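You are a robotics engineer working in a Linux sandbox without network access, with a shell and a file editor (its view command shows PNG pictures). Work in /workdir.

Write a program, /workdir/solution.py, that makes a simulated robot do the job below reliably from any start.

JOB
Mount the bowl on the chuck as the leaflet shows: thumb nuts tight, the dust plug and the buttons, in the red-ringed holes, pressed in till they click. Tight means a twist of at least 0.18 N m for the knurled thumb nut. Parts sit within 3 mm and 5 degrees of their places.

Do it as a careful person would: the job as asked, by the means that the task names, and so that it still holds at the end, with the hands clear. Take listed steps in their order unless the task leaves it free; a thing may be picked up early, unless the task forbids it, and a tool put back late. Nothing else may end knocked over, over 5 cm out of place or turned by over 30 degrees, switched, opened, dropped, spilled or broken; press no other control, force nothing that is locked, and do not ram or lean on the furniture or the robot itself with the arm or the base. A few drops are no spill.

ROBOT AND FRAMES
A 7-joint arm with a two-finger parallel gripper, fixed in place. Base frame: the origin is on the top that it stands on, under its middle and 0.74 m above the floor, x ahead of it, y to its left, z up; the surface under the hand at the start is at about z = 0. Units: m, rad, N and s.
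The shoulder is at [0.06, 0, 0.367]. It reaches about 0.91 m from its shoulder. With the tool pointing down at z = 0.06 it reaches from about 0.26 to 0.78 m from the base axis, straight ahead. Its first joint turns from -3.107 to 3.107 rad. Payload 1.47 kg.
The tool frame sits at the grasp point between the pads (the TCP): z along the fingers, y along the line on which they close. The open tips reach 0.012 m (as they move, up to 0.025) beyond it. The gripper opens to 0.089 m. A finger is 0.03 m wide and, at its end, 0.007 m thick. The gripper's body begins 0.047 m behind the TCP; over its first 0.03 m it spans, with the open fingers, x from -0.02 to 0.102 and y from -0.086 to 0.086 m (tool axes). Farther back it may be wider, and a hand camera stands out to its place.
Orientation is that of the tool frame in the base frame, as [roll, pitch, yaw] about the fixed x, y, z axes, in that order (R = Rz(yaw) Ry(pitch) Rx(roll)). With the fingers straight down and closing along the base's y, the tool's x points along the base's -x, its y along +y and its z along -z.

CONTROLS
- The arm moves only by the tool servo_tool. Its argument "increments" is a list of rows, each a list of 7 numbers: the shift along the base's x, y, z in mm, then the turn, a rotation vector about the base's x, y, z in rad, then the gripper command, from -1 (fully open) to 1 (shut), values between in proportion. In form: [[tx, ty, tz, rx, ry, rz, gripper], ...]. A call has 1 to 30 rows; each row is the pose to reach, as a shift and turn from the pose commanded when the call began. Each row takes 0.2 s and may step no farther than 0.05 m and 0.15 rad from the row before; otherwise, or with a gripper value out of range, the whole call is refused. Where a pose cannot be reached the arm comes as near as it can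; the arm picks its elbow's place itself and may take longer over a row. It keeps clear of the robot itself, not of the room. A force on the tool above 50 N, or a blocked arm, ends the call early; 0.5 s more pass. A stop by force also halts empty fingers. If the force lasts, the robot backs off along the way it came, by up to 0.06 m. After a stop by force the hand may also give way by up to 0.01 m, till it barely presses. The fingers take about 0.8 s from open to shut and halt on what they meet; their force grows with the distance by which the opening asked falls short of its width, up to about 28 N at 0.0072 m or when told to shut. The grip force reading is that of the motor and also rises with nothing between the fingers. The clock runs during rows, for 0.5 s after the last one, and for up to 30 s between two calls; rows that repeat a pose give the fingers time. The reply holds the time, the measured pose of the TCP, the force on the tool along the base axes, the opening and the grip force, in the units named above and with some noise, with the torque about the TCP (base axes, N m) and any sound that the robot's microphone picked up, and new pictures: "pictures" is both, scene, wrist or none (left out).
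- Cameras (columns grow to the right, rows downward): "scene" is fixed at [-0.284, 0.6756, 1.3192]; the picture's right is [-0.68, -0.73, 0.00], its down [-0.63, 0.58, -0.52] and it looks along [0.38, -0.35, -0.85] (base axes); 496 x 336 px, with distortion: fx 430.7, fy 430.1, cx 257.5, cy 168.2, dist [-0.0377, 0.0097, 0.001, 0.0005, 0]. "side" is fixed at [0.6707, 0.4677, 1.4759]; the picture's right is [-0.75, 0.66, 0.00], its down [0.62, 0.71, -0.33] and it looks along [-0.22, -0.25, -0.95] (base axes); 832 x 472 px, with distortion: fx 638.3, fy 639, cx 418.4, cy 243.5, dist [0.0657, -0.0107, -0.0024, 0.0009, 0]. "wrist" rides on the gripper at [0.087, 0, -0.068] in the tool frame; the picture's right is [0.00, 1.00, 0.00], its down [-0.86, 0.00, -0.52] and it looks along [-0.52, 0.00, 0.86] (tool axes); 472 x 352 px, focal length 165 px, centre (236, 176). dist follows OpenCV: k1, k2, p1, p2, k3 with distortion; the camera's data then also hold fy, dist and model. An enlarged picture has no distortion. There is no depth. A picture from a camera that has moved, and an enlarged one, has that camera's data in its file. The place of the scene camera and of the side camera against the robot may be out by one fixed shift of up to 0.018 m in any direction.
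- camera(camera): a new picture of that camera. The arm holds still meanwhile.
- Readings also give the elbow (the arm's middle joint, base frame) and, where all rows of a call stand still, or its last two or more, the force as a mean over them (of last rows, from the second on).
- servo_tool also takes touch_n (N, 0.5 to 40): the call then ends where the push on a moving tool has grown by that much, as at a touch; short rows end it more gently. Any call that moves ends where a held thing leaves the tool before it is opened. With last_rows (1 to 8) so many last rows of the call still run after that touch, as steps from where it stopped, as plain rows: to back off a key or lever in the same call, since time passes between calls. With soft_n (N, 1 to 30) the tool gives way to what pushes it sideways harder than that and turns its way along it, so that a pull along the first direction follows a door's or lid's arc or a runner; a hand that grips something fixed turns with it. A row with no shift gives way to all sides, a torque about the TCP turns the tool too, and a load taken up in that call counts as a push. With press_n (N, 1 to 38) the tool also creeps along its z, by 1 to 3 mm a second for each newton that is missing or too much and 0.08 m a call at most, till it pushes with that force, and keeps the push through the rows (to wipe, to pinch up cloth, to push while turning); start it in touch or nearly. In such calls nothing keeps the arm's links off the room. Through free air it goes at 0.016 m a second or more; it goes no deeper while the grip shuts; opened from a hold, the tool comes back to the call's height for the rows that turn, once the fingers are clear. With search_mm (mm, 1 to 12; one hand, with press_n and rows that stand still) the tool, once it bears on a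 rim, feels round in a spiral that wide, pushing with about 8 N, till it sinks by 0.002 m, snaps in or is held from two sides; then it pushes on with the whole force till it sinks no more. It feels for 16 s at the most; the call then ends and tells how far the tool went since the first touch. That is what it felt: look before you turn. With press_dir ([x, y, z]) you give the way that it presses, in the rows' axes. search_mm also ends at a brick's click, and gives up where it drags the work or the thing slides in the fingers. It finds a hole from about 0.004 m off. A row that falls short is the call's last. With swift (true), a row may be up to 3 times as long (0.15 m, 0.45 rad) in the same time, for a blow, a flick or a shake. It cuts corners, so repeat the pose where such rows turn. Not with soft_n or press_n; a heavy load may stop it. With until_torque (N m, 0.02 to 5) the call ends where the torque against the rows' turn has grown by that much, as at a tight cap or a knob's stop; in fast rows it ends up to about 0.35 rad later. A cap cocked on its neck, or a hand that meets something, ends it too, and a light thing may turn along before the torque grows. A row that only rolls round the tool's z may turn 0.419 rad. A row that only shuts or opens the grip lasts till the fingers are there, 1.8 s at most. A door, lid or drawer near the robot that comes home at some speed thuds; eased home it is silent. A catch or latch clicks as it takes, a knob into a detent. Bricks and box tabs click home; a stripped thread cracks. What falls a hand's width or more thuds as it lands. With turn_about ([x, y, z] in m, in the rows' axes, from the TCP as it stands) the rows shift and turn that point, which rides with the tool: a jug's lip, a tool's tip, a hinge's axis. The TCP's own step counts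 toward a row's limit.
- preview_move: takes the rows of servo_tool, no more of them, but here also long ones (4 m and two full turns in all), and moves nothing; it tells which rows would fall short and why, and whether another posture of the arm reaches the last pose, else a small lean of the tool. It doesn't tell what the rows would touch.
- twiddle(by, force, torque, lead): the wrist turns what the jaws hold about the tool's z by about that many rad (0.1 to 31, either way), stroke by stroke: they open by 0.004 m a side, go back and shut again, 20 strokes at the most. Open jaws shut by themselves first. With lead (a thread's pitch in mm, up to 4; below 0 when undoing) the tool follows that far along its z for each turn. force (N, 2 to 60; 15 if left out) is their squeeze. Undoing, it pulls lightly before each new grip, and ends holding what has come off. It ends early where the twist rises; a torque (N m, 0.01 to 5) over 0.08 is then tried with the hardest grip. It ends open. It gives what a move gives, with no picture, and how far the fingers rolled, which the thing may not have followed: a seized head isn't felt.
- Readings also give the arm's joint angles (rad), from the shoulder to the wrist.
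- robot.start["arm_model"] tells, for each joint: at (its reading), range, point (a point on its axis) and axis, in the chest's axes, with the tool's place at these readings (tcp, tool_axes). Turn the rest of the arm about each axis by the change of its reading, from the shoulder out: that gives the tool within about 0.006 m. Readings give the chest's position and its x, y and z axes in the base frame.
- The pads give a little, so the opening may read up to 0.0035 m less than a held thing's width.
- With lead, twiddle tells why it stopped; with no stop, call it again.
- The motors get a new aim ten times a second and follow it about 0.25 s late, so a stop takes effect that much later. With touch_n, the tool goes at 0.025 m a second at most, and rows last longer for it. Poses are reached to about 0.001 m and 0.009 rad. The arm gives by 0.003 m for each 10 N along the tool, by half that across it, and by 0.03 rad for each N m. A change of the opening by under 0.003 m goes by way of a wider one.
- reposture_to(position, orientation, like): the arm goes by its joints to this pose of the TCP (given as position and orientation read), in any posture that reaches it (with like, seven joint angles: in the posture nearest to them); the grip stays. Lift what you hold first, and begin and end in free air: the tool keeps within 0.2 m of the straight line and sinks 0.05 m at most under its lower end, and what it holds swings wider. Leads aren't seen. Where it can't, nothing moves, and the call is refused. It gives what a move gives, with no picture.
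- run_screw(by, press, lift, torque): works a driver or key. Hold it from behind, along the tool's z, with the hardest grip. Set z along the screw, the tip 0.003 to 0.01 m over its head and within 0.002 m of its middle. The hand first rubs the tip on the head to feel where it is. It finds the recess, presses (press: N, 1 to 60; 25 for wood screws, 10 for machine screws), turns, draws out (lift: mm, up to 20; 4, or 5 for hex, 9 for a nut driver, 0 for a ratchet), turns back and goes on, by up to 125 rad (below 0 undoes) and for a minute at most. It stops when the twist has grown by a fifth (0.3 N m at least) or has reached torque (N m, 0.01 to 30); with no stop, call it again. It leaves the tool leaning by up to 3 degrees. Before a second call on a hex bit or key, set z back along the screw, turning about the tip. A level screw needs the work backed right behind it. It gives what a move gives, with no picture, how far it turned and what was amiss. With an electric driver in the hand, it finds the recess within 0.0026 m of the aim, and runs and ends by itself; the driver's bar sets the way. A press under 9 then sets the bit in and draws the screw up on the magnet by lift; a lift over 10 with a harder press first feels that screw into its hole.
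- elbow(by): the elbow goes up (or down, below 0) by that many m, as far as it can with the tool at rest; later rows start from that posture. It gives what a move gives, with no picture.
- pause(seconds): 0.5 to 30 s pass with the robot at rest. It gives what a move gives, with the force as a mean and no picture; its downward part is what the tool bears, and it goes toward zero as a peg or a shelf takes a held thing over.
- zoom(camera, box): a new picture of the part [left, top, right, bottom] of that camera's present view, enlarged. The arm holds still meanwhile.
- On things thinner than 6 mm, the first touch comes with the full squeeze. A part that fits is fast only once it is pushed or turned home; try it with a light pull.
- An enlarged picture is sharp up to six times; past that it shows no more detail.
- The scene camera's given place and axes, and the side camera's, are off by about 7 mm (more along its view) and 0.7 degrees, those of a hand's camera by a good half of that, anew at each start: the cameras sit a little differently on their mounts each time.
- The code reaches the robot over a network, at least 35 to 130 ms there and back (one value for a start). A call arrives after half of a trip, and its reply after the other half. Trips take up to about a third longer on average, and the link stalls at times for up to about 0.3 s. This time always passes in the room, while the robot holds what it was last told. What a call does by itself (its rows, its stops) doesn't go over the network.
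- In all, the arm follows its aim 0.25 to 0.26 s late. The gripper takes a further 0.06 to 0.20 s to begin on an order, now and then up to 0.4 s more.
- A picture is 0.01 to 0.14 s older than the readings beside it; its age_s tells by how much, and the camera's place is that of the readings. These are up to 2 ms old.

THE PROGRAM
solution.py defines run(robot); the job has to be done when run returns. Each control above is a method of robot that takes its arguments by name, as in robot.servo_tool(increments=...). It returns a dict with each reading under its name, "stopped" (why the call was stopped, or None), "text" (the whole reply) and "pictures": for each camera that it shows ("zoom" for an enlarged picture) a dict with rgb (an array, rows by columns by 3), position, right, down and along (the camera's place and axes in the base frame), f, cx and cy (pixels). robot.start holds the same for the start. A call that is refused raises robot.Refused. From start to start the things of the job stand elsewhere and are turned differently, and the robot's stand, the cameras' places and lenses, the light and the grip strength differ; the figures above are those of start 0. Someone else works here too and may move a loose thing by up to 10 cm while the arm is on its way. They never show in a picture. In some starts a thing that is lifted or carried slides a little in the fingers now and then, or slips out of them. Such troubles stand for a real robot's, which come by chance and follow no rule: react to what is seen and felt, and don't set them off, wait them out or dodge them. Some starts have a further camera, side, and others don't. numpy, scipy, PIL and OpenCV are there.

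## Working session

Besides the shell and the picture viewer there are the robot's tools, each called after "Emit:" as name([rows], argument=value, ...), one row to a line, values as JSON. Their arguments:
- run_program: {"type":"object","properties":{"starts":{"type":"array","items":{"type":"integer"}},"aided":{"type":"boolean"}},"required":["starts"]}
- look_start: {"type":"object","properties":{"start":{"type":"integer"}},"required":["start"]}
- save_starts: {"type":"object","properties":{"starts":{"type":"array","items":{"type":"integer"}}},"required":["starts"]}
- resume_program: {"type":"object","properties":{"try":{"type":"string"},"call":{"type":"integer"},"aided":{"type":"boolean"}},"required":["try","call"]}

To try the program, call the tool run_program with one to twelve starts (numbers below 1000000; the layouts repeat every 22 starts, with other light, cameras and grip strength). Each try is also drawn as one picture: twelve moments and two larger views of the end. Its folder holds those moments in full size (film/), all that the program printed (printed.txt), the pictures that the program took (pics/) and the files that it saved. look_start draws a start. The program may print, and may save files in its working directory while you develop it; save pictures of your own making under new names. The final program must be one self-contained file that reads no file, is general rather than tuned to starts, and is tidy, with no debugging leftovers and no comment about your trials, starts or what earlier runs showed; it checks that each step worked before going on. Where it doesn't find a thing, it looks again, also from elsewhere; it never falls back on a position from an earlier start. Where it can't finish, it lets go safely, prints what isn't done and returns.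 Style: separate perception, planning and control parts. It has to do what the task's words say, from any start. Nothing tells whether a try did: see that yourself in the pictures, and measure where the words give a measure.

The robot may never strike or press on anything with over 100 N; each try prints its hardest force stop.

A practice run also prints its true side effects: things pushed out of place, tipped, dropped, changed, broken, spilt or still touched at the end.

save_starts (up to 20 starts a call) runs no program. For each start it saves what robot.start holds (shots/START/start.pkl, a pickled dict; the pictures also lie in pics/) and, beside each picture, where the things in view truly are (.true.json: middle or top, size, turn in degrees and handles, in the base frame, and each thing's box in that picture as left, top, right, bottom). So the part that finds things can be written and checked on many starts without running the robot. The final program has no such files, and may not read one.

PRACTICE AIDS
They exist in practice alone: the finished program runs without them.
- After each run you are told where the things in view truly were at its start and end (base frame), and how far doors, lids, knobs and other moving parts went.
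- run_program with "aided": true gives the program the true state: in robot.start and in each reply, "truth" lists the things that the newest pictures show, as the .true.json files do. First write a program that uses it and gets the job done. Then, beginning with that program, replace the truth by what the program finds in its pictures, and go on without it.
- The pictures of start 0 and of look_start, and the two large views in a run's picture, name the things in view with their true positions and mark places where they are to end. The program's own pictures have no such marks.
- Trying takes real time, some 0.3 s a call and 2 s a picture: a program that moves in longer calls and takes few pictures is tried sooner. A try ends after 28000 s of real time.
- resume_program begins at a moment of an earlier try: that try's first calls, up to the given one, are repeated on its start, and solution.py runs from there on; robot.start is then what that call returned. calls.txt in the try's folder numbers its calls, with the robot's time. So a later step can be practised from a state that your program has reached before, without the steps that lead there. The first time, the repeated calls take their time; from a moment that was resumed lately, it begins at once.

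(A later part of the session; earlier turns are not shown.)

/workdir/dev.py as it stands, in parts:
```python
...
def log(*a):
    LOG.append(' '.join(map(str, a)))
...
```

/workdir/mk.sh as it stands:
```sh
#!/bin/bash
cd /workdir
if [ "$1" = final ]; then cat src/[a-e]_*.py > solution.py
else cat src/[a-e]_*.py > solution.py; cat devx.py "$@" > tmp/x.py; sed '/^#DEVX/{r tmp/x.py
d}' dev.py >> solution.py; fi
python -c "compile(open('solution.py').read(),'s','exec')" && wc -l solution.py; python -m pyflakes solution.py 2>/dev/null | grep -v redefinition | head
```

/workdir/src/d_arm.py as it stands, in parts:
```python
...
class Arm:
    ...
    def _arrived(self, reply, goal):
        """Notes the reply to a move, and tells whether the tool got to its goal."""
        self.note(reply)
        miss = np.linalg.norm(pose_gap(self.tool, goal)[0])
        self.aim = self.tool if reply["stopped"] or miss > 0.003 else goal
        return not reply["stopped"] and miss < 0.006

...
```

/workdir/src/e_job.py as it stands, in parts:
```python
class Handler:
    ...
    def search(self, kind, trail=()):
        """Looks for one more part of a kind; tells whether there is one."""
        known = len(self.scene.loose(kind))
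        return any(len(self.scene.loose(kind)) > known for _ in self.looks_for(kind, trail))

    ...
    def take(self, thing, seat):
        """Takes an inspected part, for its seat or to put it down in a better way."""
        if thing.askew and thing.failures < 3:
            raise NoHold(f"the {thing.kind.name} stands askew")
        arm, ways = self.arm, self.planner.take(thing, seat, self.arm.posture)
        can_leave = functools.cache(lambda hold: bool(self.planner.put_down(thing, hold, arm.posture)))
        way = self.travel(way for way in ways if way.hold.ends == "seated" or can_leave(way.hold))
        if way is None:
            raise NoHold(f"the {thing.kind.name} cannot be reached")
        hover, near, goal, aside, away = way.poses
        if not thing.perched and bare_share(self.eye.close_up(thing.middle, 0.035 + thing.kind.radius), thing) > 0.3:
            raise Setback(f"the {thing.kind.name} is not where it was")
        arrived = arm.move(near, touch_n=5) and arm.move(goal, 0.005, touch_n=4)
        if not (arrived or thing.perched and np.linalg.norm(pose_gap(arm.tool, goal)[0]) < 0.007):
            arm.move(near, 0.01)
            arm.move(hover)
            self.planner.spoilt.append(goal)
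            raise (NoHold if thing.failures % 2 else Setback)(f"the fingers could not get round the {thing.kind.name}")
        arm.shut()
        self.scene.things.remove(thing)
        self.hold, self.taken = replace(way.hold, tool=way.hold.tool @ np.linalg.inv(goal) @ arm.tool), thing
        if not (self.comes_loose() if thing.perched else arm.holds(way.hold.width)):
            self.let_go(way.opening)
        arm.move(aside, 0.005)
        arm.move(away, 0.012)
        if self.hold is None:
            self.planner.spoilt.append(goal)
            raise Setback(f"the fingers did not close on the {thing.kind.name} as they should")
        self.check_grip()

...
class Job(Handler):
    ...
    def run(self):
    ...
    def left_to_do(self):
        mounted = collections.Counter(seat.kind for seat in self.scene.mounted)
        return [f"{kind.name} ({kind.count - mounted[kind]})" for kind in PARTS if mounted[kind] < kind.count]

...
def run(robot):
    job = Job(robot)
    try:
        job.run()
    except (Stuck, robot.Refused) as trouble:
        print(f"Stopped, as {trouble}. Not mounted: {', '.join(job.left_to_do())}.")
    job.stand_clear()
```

```bash
cd /workdir && sed -n 360,398p runs/042_start46/log.txt | cut -c1-235; sed -n 578,590p runs/042_start46/log.txt | cut -c1-235
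```

```text
   way: ends seated cost 0.1 tilt 0.00 open 16 goal [ 0.4567 -0.3737  0.032 ]
290 zoom [181. 119. 286. 197.] None
291 613s servo_tool (2, [0.0, -0.0, -51.8], 0.06, {'touch_n': 5}) -> [0.4538, -0.375, 0.0705] F [0.2, -0.2, -0.4] M [0.01, -0.02, -0.02] w 41.7 g0  
292 615s servo_tool (8, [2.9, 1.3, -38.5], 0.06, {'touch_n': 4}) -> [0.461, -0.3738, 0.0332] F [0.5, -0.4, 0.4] M [0.03, -0.02, 0.02] w 41.7 g0  
293 617s servo_tool (2, [0.0, 0.0, 0.0], 1.0, {}) -> [0.4606, -0.3733, 0.0329] F [-0.09, -0.37, 0.2] M [0.0, 0.0, 0.01] w 26.3 g28  
294 619s servo_tool (8, [-4.3, 0.1, 38.8], 1.0, {}) -> [0.4536, -0.3721, 0.0734] F [0.5, -0.3, -0.5] M [0.02, 0.0, 0.0] w 26.3 g28  
295 620s servo_tool (5, [3.1, -1.6, 59.1], 1.0, {}) -> [0.4564, -0.3738, 0.1299] F [-0.1, -0.7, -0.4] M [0.0, 0.0, 0.0] w 26.3 g28  
== fit thumb nut upright [ 0.2801 -0.1341]
296 625s reposture_to [-0.56 -0.48 -0.    2.97  0.01  0.65  0.73] -> [0.2767, -0.1364, 0.1779] F [0.6, 0.4, -1.9] M [-0.02, 0.06, -0.02] w 26.3 g28  
   way: ends seated cost 1.7 tilt -0.01 open 16 goal [ 0.2769 -0.1364  0.1309]
298 626s servo_tool (6, [0.0, -0.0, -27.5], 1.0, {'touch_n': 4}) -> [0.2773, -0.1364, 0.1508] F [-0.1, -0.1, -0.8] M [0.02, -0.01, -0.03] w 26.3 g29  
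299 630s servo_tool (24, [0.0, 0.0, -24.0], 1.0, {'touch_n': 3}) -> [0.2771, -0.1369, 0.1415] F [-0.9, 0.0, 0.4] M [0.0, 0.04, 0.0] w 26.3 g28 stopped in row 12: the force on the tool changed by as much as was asked; t 
   insert thumb nut True calls 2 off [ 0.2 -0.5 10.6]
   joints [-0.44 -0.31 -0.15  3.   -0.09  0.45  0.09] None
300 650s twiddle {'by': 31, 'lead': 1.5, 'torque': 0.25} -> [0.2766, -0.1367, 0.1405] F [-0.18, -0.24, 0.11] M [0.01, -0.02, 0.01] w 0.0 g22 the grip shut on nothing {'fingers rolled': 2.443, 'strokes': 2}
301 651s servo_tool (1, [0.0, 0.0, 0.0], 0.24, {}) -> [0.2767, -0.1368, 0.1408] F [-0.2, 0.21, 0.77] M [0.02, 0.0, -0.01] w 33.8 g0  
302 653s servo_tool (5, [0.0, 0.0, 35.4], 0.24, {}) -> [0.2752, -0.1364, 0.1763] F [0.3, -0.3, -0.2] M [0.01, -0.01, 0.01] w 33.8 g0  
303 654s servo_tool (2, [0.0, 0.0, 0.0], 1.0, {}) -> [0.2752, -0.1363, 0.1761] F [-0.09, 0.06, -0.08] M [0.0, 0.0, -0.03] w 0.0 g22  
304 655s reposture_to [-0.55 -0.44  0.    2.98  0.    0.6   0.24] -> [0.2797, -0.1338, 0.169] F [-0.1, -0.5, -0.3] M [-0.01, -0.01, -0.02] w 0.0 g23  
306 657s servo_tool (6, [0.0, -0.0, -25.0], 1.0, {'touch_n': 4}) -> [0.2809, -0.135, 0.145] F [0.2, 0.6, -0.1] M [0.03, 0.01, 0.04] w 0.0 g23  
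307 659s servo_tool (8, [0.0, 0.0, -7.2], 1.0, {'touch_n': 3}) -> [0.2801, -0.1341, 0.1404] F [-0.4, 0.6, 1.1] M [0.0, -0.01, -0.01] w 0.0 g23 stopped in row 7: the force on the tool changed by as much as was asked; th 
308 660s servo_tool (2, [0.0, 0.0, 29.0], 1.0, {}) -> [0.2794, -0.1336, 0.1683] F [0.0, 0.1, 0.7] M [-0.03, 0.02, 0.01] w 0.0 g22  
   top excess 0.0 thumb nut 3
309 662s reposture_to [-0.55 -0.47  0.    2.97  0.    0.64 -0.55] -> [0.28, -0.1338, 0.1775] F [-0.5, -0.1, 0.3] M [0.02, -0.01, 0.0] w 0.0 g23  
310 663s servo_tool (1, [0.0, 0.0, 0.0], 0.06, {}) -> [0.28, -0.1337, 0.1774] F [-0.12, -0.09, 0.1] M [-0.02, 0.02, 0.02] w 41.7 g0  
   way: ends seated cost 1.8 tilt 0.00 open 16 goal [ 0.2801 -0.1341  0.13  ]
312 666s servo_tool (10, [0.0, -0.0, -47.5], 0.06, {'touch_n': 4}) -> [0.2807, -0.1344, 0.1399] F [-0.2, 0.5, 1.5] M [-0.01, 0.06, -0.03] w 41.7 g0 stopped in row 10: the force on the tool changed by as much as was asked; t 
   joints [-0.53 -0.3  -0.02  3.   -0.02  0.45 -0.54] None
313 668s twiddle {'by': 31, 'lead': 1.5, 'torque': 0.25} -> [0.2796, -0.1341, 0.1404] F [-0.82, 0.35, 1.5] M [0.0, 0.01, 0.01] w 0.0 g16 the jaws are shut, and hold nothing {'fingers rolled': 0.0, 'strokes': 0}
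314 669s servo_tool (1, [0.0, 0.0, 0.0], 0.24, {}) -> [0.2797, -0.1341, 0.1407] F [-0.22, 0.34, 0.64] M [-0.04, -0.01, 0.02] w 34.0 g0  
315 671s servo_tool (5, [0.0, 0.0, 34.6], 0.24, {}) -> [0.28, -0.134, 0.1762] F [-1.0, -0.1, 0.1] M [0.03, -0.01, -0.01] w 34.0 g0  
316 672s servo_tool (2, [0.0, 0.0, 0.0], 1.0, {}) -> [0.2801, -0.1341, 0.1761] F [0.15, -0.08, 0.13] M [0.02, 0.0, -0.03] w 0.1 g23  
317 673s reposture_to [-0.55 -0.44  0.    2.98  0.    0.6  -0.55] -> [0.2803, -0.1342, 0.1695] F [0.5, 0.5, -0.5] M [0.0, -0.01, 0.01] w 0.1 g23  
319 675s servo_tool (5, [0.0, -0.0, -25.0], 1.0, {'touch_n': 4}) -> [0.28, -0.1334, 0.1455] F [0.2, -0.4, 0.2] M [0.0, -0.03, 0.01] w 0.1 g23  
320 677s servo_tool (8, [0.0, 0.0, -7.2], 1.0, {'touch_n': 3}) -> [0.2791, -0.1339, 0.1372] F [-0.2, -0.1, -0.6] M [-0.01, -0.02, -0.01] w 0.1 g23  
321 678s servo_tool (3, [0.0, 0.0, 32.2], 1.0, {}) -> [0.2797, -0.1342, 0.1691] F [-0.2, 0.3, -0.6] M [-0.03, -0.01, 0.01] w 0.1 g23  
   top excess -3.2 thumb nut 3
!! setback: the thumb nut is not on its stud thumb nut upright [ 0.4567 -0.3737]
== search thumb nut
   way: ends upright cost 1.9 tilt 0.25 open 16 goal [ 0.2742 -0.152   0.131 ]
464 938s servo_tool (1, [0.0, -0.0, -5.0], 0.06, {'touch_n': 5}) -> [0.2734, -0.152, 0.17] F [-1.1, -0.2, -0.4] M [-0.01, 0.0, -0.01] w 42.1 g0  
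465 940s servo_tool (9, [0.0, 0.0, -40.0], 0.06, {'touch_n': 4}) -> [0.2731, -0.1519, 0.1306] F [0.6, 0.6, 0.4] M [0.01, -0.02, 0.02] w 42.1 g0  
466 942s servo_tool (2, [0.0, 0.0, 0.0], 1.0, {}) -> [0.2733, -0.1523, 0.131] F [0.52, -0.02, -0.06] M [0.01, -0.06, 0.01] w 25.3 g28  
467 944s servo_tool (7, [0.0, 0.0, 6.0], 1.0, {'touch_n': 6}) -> [0.2735, -0.1526, 0.1375] F [-0.1, 0.3, -1.3] M [0.01, 0.0, 0.01] w 25.3 g28  
468 946s servo_tool (7, [0.0, 0.0, 34.0], 1.0, {}) -> [0.2739, -0.152, 0.1726] F [-0.6, 0.7, 0.0] M [0.02, 0.02, 0.01] w 25.3 g28  
469 946s servo_tool (1, [0.0, 0.0, 5.0], 1.0, {}) -> [0.2739, -0.1521, 0.1773] F [-0.4, -0.5, -0.1] M [-0.02, 0.01, -0.03] w 25.3 g28  
== put_down upright
470 951s reposture_to [ 0.63  0.2  -0.    2.56 -0.01  0.13  0.01] -> [0.4185, 0.2601, 0.1352] F [-0.4, 0.8, 0.2] M [-0.03, -0.01, 0.03] w 0.0 g22 the held thing left the tool; the commanded pose is now the measured one {'heard': 'thud'
!! setback: the thumb nut is not in the fingers thumb nut upright [ 0.2739 -0.151 ]
== search thumb nut
   no way
471 955s reposture_to [ 0.18 -0.4   0.    2.76  0.    0.78  2.27] -> [0.3613, 0.0541, 0.2221] F [0.5, 0.3, 0.2] M [0.0, -0.04, 0.0] w 0.0 g22  
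```

```bash
cd /workdir && grep -rh -B0 -A1 "^   joints" runs/0[2-4]*/log.txt | grep -v twiddle | grep servo_tool | cut -c1-260 | head -8; echo; grep -rh -o "out of reach[^{]*" runs/*/log.txt runs/*/printed.txt runs/*/calls.txt | sort | uniq -c | sort -rn | head; sed -n 288,296p runs/042_start46/calls.txt | cut -c1-300; sed -n 346,360p runs/042_start46/log.txt | cut -c1-200
```

```text
391 1245s servo_tool (2, [-25.6, -14.2, 9.6], -1.0, {}) -> [0.1091, 0.0221, 0.4132] F [0.6, 0.6, -0.4] M [-0.02, 0.0, -0.02] w 88.0 g0  {'out of reach, approached as far as the arm can': "row 1 (row 1: the arm would meet the robot's body; short by 0.015 m and 

     10 out of reach, approached as far as the arm can': "row 6 (row 6: the arm would meet the robot's body; short by 0.006 m and 0.0 rad)"}
     10 out of reach, approached as far as the arm can': "row 3 (row 3: the arm would meet the robot's body; short by 0.006 m and 0.0 rad)"}
      5 out of reach, approached as far as the arm can': "row 6 (row 6: the arm would meet the robot's body; short by 0.005 m and 0.0 rad)"}
      5 out of reach, approached as far as the arm can': "row 1, 2, 3, 4, 5 (row 1: the arm would meet the robot's body; short by 0.0 m and 0.0 rad)"}
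      4 out of reach, approached as far as the arm can': "row 3 (row 3: the arm would meet the robot's body; short by 0.005 m and 0.0 rad)"}
      3 out of reach, approached as far as the arm can': "row 3 (row 3: the arm would meet the robot's body; short by 0.007 m and 0.0 rad)"}
      2 out of reach, approached as far as the arm can': "row 7 (row 7: the arm would meet the robot's body; short by 0.004 m and 0.0 rad)"}
      2 out of reach, approached as far as the arm can': "row 6 (row 6: the arm would meet the robot's body; short by 0.007 m and 0.0 rad)"}
      1 out of reach, approached as far as the arm can': 'row 6 (row 6: joint 5, 7 at its end (1 is at the shoulder); short by 0.008 m and 0.017 rad)'}
      1 out of reach, approached as far as the arm can': 'row 3 (row 3: joint 5, 7 at its end (1 is at the shoulder); short by 0.011 m and 0.017 rad)'}
288 610.3 s reposture_to
289 610.4 s preview_move
290 610.5 s zoom
291 613.1 s servo_tool
292 615.3 s servo_tool
293 616.6 s servo_tool
294 618.8 s servo_tool
295 620.4 s servo_tool
296 624.6 s reposture_to
== mount thumb nut
== inspect thumb nut upright [ 0.4567 -0.374 ]
279 600s reposture_to [-0.74  0.25  0.    2.26 -0.    0.63  0.1 ] -> [0.4019, -0.3132, 0.1598] F [-0.3, 0.3, -0.1] M [-0.02, 0.02, 0.0] w 0.0 g22  
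280 601s reposture_to [-0.74  0.35  0.    2.27 -0.    0.53  0.1 ] -> [0.4022, -0.3122, 0.1214] F [0.1, -0.7, 0.0] M [0.01, -0.01, -0.01] w 0.0 g23  
281 603s servo_tool (1, [0.0, 0.0, 0.0], -1.0, {}) -> [0.4016, -0.3132, 0.1209] F [-0.11, -0.03, -0.06] M [0.02, 0.0, -0.04] w 88.8 g0  
282 zoom [ 66.   0. 400. 249.] None
283 zoom [175.  36. 292. 123.] None
284 607s reposture_to [-0.69  0.41  0.    1.99 -0.    0.75 -1.95] -> [0.4682, -0.3383, 0.1691] F [0.0, -0.8, 0.3] M [-0.01, -0.03, -0.04] w 88.8 g0  
285 zoom [118.  81. 350. 254.] None
286 zoom [193. 137. 275. 198.] None
   measured upright 0.89 head 0 true tilt 0 err [-0.3  0.3  0. ]
== take thumb nut upright [ 0.4567 -0.3737]
287 609s servo_tool (1, [0.0, 0.0, 0.0], 0.06, {}) -> [0.4682, -0.3383, 0.1691] F [-0.02, -0.07, -0.22] M [0.03, 0.0, -0.02] w 41.7 g0  
288 610s reposture_to [-0.76  0.54  0.    1.93 -0.    0.67 -2.06] -> [0.4569, -0.3735, 0.1238] F [-1.0, 1.3, -0.2] M [-0.03, -0.03, -0.03] w 41.7 g0  
   way: ends seated cost 0.1 tilt 0.00 open 16 goal [ 0.4567 -0.3737  0.032 ]
```

```bash
cd /workdir && cat > t51.py <<'EOF'
import re,sys,glob,numpy as np
# misses of un-stopped servo calls: measured shift against commanded shift
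for f in sorted(sum((glob.glob(f'runs/{p}*/log.txt') for p in sys.argv[1:]),[])):
    L=open(f).read().split('\n'); goal=None
    for i,l in enumerate(L):
        m=re.search(r'way: ends \w+ .* goal \[(.*)\]',l)
        if m: goal=np.array(m[1].split(),float); kind=[x for x in L[:i] if x.startswith('==')][-1]
        m=re.match(r'(\d+) \d+s servo_tool \(2, \[0.0, 0.0, 0.0\], 1.0, \{\}\) -> \[(.*?)\].* w ([\d.]+)',l)
        if m and goal is not None and kind.startswith('== take') and float(m[3])>5:
            p=np.array(eval(m[2])); e=1e3*(p-goal); print(f.split('/')[1],m[1],kind[8:22],'%.1f'%np.hypot(*e[:2]),np.round(e,1)); goal=None
EOF
python t51.py 035 042 > tmp/o.txt; wc -l tmp/o.txt; python - <<'EOF'
import re,numpy as np
L=open('/workdir/tmp/o.txt').read().split('\n')[:-1]
e=np.array([float(re.search(r'([\d.]+) \[ ?-?\d[^\[]*$',l)[1]) for l in L]); print(np.percentile(e,[50,90,99]))
for i in np.argsort(-e)[:10]: print(L[i])
EOF
```

```text
509 tmp/o.txt
[0.6   1.2   1.884]
042_start46 293 thumb nut upri 3.9 [3.9 0.4 0.9]
042_start46 1013 button lying [ 3.2 [ 2.6  1.8 -0.4]
035_start24 497 button upright 2.7 [2.7 0.2 1.1]
035_start24 440 button lying [ 2.7 [-2.6 -0.8  1.6]
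035_start36 410 thumb nut upri 2.0 [-0.1  2.   2.4]
035_start3 473 button upright 1.9 [-0.1 -1.9  0.7]
035_start33 472 button upright 1.7 [ 1.  -1.4  0.4]
035_start13 79 thumb nut upri 1.7 [-1.5 -0.7 -0.2]
035_start22 190 jaw upright [0 1.7 [-1.3  1.1 -0.6]
042_start46 552 thumb nut lyin 1.7 [-1.1  1.3  0.4]
```

```bash
cd /workdir && grep -rn -B3 -A2 "short by 0.0\(11\|15\|08\) m" runs/*/log.txt | grep -v "joints\|zoom\|==" | cut -c1-330 | head -24; grep -rh "commanded pose" runs/0[34]*/log.txt | sed 's/.*g[0-9]* //' | cut -c1-100 | sort | uniq -c | sort -rn | head -5
```

```text
runs/027_start16/log.txt-539-410 1151s servo_tool (1, [0.6, 0.2, 0.0], 1.0, {}) -> [0.2335, -0.0321, 0.1762] F [-0.1, -0.3, 0.4] M [0.0, 0.0, 0.0] w 0.0 g22  
runs/027_start16/log.txt-540-411 1153s servo_tool (7, [0.0, 0.0, -31.2], 1.0, {'touch_n': 4}) -> [0.234, -0.0312, 0.1449] F [-0.4, 0.3, -0.3] M [-0.02, 0.04, -0.03] w 0.0 g21  
runs/027_start16/log.txt-541-412 1154s servo_tool (8, [0.0, 0.0, -7.2], 1.0, {'touch_n': 3}) -> [0.234, -0.0314, 0.1449] F [0.1, 0.2, -0.1] M [0.0, 0.0, 0.01] w 0.0 g21 stopped in row 3: the force on the tool changed by as much as was asked; th 
runs/027_start16/log.txt:542:413 1155s servo_tool (3, [-0.0, 1.4, 30.7], 1.0, {}) -> [0.2342, -0.0324, 0.1654] F [-1.0, -0.1, 0.5] M [0.0, 0.02, -0.02] w 0.0 g22  {'out of reach, approached as far as the arm can': 'row 3 (row 3: joint 5, 7 at its end (1 is at the shoulder); short by 0.011 m and 0.017 rad)'}
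runs/027_start16/log.txt-543-   top excess 4.5 thumb nut 3
runs/027_start16/log.txt-544-414 1156s servo_tool (1, [0.0, 0.0, 0.0], 0.15, {}) -> [0.2341, -0.0323, 0.1653] F [0.16, -0.2, -0.2] M [0.01, 0.01, 0.01] w 38.0 g0  
--
runs/027_start16/log.txt-547-417 1226s twiddle {'by': 31, 'lead': 1.5, 'torque': 0.25} -> [0.2329, -0.0307, 0.1331] F [0.21, 0.13, -0.79] M [0.0, 0.01, 0.01] w 38.8 g0  {'fingers rolled': 9.599, 'strokes': 9}
runs/027_start16/log.txt-548-418 1269s twiddle {'by': 31, 'lead': 1.5, 'torque': 0.25} -> [0.2333, -0.0304, 0.132] F [-0.2, -0.2, 0.2] M [-0.02, -0.01, 0.0] w 25.8 g28 the arm has no room for the strokes {'fingers rolled': 2.147, 'strokes': 5}
runs/027_start16/log.txt-549-419 1270s servo_tool (1, [0.0, 0.0, 0.0], 0.24, {}) -> [0.2333, -0.0304, 0.132] F [-0.06, 0.11, -0.08] M [0.01, -0.01, -0.03] w 33.8 g0  
runs/027_start16/log.txt:550:420 1272s servo_tool (6, [0.0, 0.0, 43.6], 0.24, {}) -> [0.2329, -0.0331, 0.1682] F [0.0, 0.9, -0.1] M [0.01, -0.02, 0.03] w 33.8 g0  {'out of reach, approached as far as the arm can': 'row 6 (row 6: joint 5, 7 at its end (1 is at the shoulder); short by 0.008 m and 0.017 rad)'}
runs/027_start16/log.txt-551-421 1273s servo_tool (2, [0.0, 0.0, 0.0], 1.0, {}) -> [0.233, -0.033, 0.1681] F [0.04, 0.25, 0.1] M [-0.02, -0.01, 0.02] w 0.0 g22  
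runs/027_start16/log.txt-552-422 1274s servo_tool (1, [1.1, 3.1, 0.0], 1.0, {}) -> [0.233, -0.033, 0.1681] F [0.0, -0.5, -0.8] M [0.04, 0.02, 0.04] w 0.0 g23  {'out of reach, approached as far as the arm can': 'row 1 (row 1: joint 5, 7 at its end (1 is at the shoulder); short by 0.003 m and 0.017 rad)'}
--
runs/032_start6/log.txt-494-390 1244s servo_tool (2, [-23.6, -13.6, 13.9], -1.0, {}) -> [0.1091, 0.022, 0.4135] F [-0.1, 0.2, 0.6] M [0.03, -0.03, -0.02] w 88.0 g0  
runs/032_start6/log.txt-495-REFUSED reposture_to it found no way there; nothing moved
runs/032_start6/log.txt:497:391 1245s servo_tool (2, [-25.6, -14.2, 9.6], -1.0, {}) -> [0.1091, 0.0221, 0.4132] F [0.6, 0.6, -0.4] M [-0.02, 0.0, -0.02] w 88.0 g0  {'out of reach, approached as far as the arm can': "row 1 (row 1: the arm would meet the robot's body; short by 0.015 m and 0.035 rad)"}
runs/032_start6/log.txt-498-392 1248s reposture_to [ 0.84 -1.18 -0.    2.56  0.    1.77  2.52] -> [0.1569, 0.1087, 0.4218] F [0.1, 0.4, -0.4] M [0.01, 0.02, -0.01] w 88.0 g0  
     18 left the tool; the commanded pose is now t 
      7 left the tool; the commanded pose is now the measured one {'heard': 'thud'}
      4 left the tool; the commanded pose is now the measured one 
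```

```bash
cd /workdir && python - <<'EOF'
def sub(p, old, new):
    s=open(p).read(); assert s.count(old)==1, old; open(p,'w').write(s.replace(old,new))
sub('src/d_arm.py','''        self.aim = self.tool if reply["stopped"] or miss > 0.003 else goal
''','''        fell_short = "out of reach" in reply["text"] and miss > 0.002
        self.aim = self.tool if reply["stopped"] or fell_short else goal
''')
sub('src/e_job.py','''        self.hold, self.taken = replace(way.hold, tool=way.hold.tool @ np.linalg.inv(goal) @ arm.tool), thing
''','''        miss = np.linalg.inv(goal) @ arm.tool
        miss[1, 3] = 0            # the fingers centre the part between them
        self.hold, self.taken = replace(way.hold, tool=way.hold.tool @ miss), thing
''')
EOF
grep -n -B12 -A3 "setback: the jaw cannot be brought" runs/042_start51/log.txt | cut -c1-200; grep -n -B8 "setback: the fingers did not close" runs/042_start51/log.txt runs/042_start62/log.txt runs/042_start46/log.txt -h | cut -c1-200
```

```text
302-   way: ends seated cost 0.8 tilt 0.00 open 16 goal [0.1675 0.5225 0.0268]
303-252 zoom [108.  42. 366. 234.] None
304-253 402s servo_tool (2, [0.0, 0.0, -56.5], -0.03, {'touch_n': 5}) -> [0.1685, 0.5205, 0.0664] F [-0.5, 0.4, -0.5] M [0.02, -0.01, 0.01] w 45.9 g0  
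305-254 404s servo_tool (9, [0.0, 0.0, -40.0], -0.03, {'touch_n': 4}) -> [0.1669, 0.523, 0.0258] F [0.5, -0.3, -0.1] M [0.0, 0.0, 0.02] w 45.9 g0  
306-255 406s servo_tool (2, [0.0, 0.0, 0.0], 1.0, {}) -> [0.1665, 0.5223, 0.0263] F [0.01, -0.06, 0.09] M [0.06, -0.02, 0.04] w 30.1 g28  
307-256 408s servo_tool (9, [0.0, 0.0, 40.0], 1.0, {}) -> [0.1677, 0.5225, 0.0659] F [0.1, -0.5, -1.4] M [0.08, 0.01, -0.04] w 30.1 g28  
308-257 410s servo_tool (6, [0.0, 0.0, 60.5], 1.0, {}) -> [0.1659, 0.5225, 0.1268] F [-0.8, 0.8, 0.4] M [-0.03, 0.04, 0.0] w 28.8 g2  
309-== fit jaw upright [0.261  0.0699]
310-258 zoom [ 38.  35. 432. 328.] None
311-259 411s servo_tool (10, [0.0, 0.0, 93.2], 1.0, {}) -> [0.1666, 0.523, 0.1293] F [0.4, 0.1, 1.5] M [-0.06, 0.04, -0.01] w 0.0 g23 stopped in row 2: the held thing left the tool; the commanded pose
312-   slid jaw [0. 0. 0.] pitch 0.0
313-   no way
314:!! setback: the jaw cannot be brought over its seat jaw upright [0.1573 0.497 ]
315-260 412s servo_tool (1, [0.0, 0.0, 0.7], 1.0, {}) -> [0.1661, 0.5222, 0.1294] F [-0.4, 0.0, 0.6] M [-0.04, 0.03, 0.01] w 0.0 g22  
316-== search jaw
317-261 414s reposture_to [ 1.24  0.35 -0.    1.9   0.    0.89 -2.11] -> [0.2336, 0.5128, 0.2218] F [0.4, -0.3, 0.3] M [-0.01, 0.01, -0.01] w 0.0 g22  
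404-   way: ends seated cost 0.8 tilt 0.00 open 16 goal [0.3881 0.2253 0.032 ]
405-329 zoom [183. 121. 288. 199.] None
406-330 549s servo_tool (2, [0.0, 0.0, -51.8], 0.06, {'touch_n': 5}) -> [0.3886, 0.2249, 0.0719] F [0.0, 0.5, 0.4] M [-0.03, 0.02, 0.01] w 42.0 g0  
407-331 552s servo_tool (8, [0.0, 0.0, -40.0], 0.06, {'touch_n': 4}) -> [0.3882, 0.2252, 0.0329] F [0.5, -0.1, 1.0] M [-0.01, -0.02, 0.0] w 42.0 g0  
408-332 553s servo_tool (2, [0.0, 0.0, 0.0], 1.0, {}) -> [0.3882, 0.2252, 0.0321] F [-0.1, 0.12, 0.06] M [-0.03, -0.01, -0.02] w 0.0 g21  
409-333 554s servo_tool (1, [0.0, 0.0, 0.0], 0.06, {}) -> [0.3882, 0.2252, 0.0321] F [-0.13, 0.07, 0.11] M [0.01, 0.03, -0.02] w 41.8 g0  
410-334 557s servo_tool (8, [0.0, 0.0, 40.0], 0.06, {}) -> [0.3887, 0.2241, 0.0714] F [0.0, 0.6, -0.1] M [0.0, -0.02, 0.02] w 41.8 g0  
411-335 558s servo_tool (6, [0.0, 0.0, 60.5], 0.06, {}) -> [0.3879, 0.225, 0.1324] F [0.5, 0.9, -0.1] M [0.0, 0.02, 0.02] w 41.8 g0  
412:!! setback: the fingers did not close on the thumb nut as they should thumb nut upright [0.3881 0.2253]
--
65-   way: ends upright cost 4.1 tilt 0.00 open 16 goal [ 0.3213 -0.2279  0.032 ]
66-63 zoom [179. 122. 284. 200.] None
67-64 78s servo_tool (2, [0.0, -0.0, -51.8], 0.06, {'touch_n': 5}) -> [0.3212, -0.2273, 0.0717] F [-0.4, 0.1, 0.7] M [0.01, -0.01, 0.0] w 42.6 g0  
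68-65 80s servo_tool (9, [0.0, 0.0, -40.0], 0.06, {'touch_n': 4}) -> [0.3215, -0.2277, 0.0313] F [-0.5, 0.0, -0.2] M [0.0, -0.01, -0.02] w 42.6 g0  
69-66 82s servo_tool (2, [0.0, 0.0, 0.0], 1.0, {}) -> [0.3214, -0.2276, 0.0313] F [-0.11, 0.03, 0.13] M [0.02, 0.02, 0.0] w 0.0 g23  
70-67 83s servo_tool (1, [0.0, 0.0, 0.0], 0.06, {}) -> [0.3214, -0.2276, 0.0313] F [-0.01, 0.08, 0.15] M [0.02, -0.04, 0.02] w 41.6 g0  
71-68 86s servo_tool (9, [0.0, 0.0, 40.0], 0.06, {}) -> [0.3215, -0.2275, 0.0712] F [0.0, 0.7, -0.4] M [-0.02, 0.0, 0.02] w 41.6 g0  
72-69 88s servo_tool (6, [0.0, 0.0, 60.5], 0.06, {}) -> [0.3208, -0.2276, 0.1325] F [-0.5, -0.5, 0.4] M [0.0, -0.02, 0.01] w 41.6 g0  
73:!! setback: the fingers did not close on the thumb nut as they should thumb nut upright [ 0.3213 -0.2279]
--
255-   way: ends seated cost 0.4 tilt 0.00 open 16 goal [0.4004 0.3402 0.0268]
256-207 zoom [106.  39. 361. 229.] None
257-208 295s servo_tool (2, [0.0, 0.0, -56.5], -0.03, {'touch_n': 5}) -> [0.402, 0.341, 0.0684] F [0.0, -0.3, -0.1] M [-0.02, 0.01, -0.02] w 45.8 g0  
258-209 298s servo_tool (9, [0.0, 0.0, -40.0], -0.03, {'touch_n': 4}) -> [0.4006, 0.3407, 0.0275] F [0.1, -0.1, 0.3] M [-0.03, -0.02, 0.0] w 45.8 g0  
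259-210 299s servo_tool (2, [0.0, 0.0, 0.0], 1.0, {}) -> [0.4006, 0.3407, 0.0276] F [0.06, 0.3, -0.02] M [0.0, -0.01, -0.04] w 0.2 g19  
260-211 300s servo_tool (1, [0.0, 0.0, 0.0], -0.03, {}) -> [0.4006, 0.3407, 0.0276] F [-0.32, -0.1, 0.12] M [-0.01, 0.02, 0.01] w 45.7 g0  
261-212 303s servo_tool (9, [0.0, 0.0, 40.0], -0.03, {}) -> [0.4003, 0.3397, 0.0666] F [-0.3, -0.6, 1.2] M [0.02, -0.03, 0.01] w 45.7 g0  
262-213 305s servo_tool (6, [0.0, 0.0, 60.5], -0.03, {}) -> [0.4005, 0.3416, 0.1278] F [0.3, 0.2, 0.2] M [0.0, -0.01, 0.01] w 45.7 g0  
263:!! setback: the fingers did not close on the jaw as they should jaw upright [0.4016 0.3127]
```

```bash
cd /workdir && python - <<'EOF'
def sub(p, old, new):
    s=open(p).read(); assert s.count(old)==1, old; open(p,'w').write(s.replace(old,new))
sub('src/e_job.py','''        job.run()
    except (Stuck, robot.Refused) as trouble:
        print(f"Stopped, as {trouble}. Not mounted: {', '.join(job.left_to_do())}.")
''','''        job.run()
        print("All parts are mounted.")
    except Exception as trouble:  # whatever stops the job, the hand is to end empty and clear
        print(f"{type(trouble).__name__}: {trouble}. Not mounted: {', '.join(job.left_to_do())}.")
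''')
EOF
./mk.sh final; awk 'length>120' solution.py; grep -n "print(\|open(\|truth\|pickle" solution.py; rm -rf src_bak4; cp -r src src_bak4; md5sum solution.py
```

```text
2108 solution.py
2105:        print("All parts are mounted.")
2107:        print(f"{type(trouble).__name__}: {trouble}. Not mounted: {', '.join(job.left_to_do())}.")
3b552d87c1ab197b9e52f0437a23f282  solution.py
```

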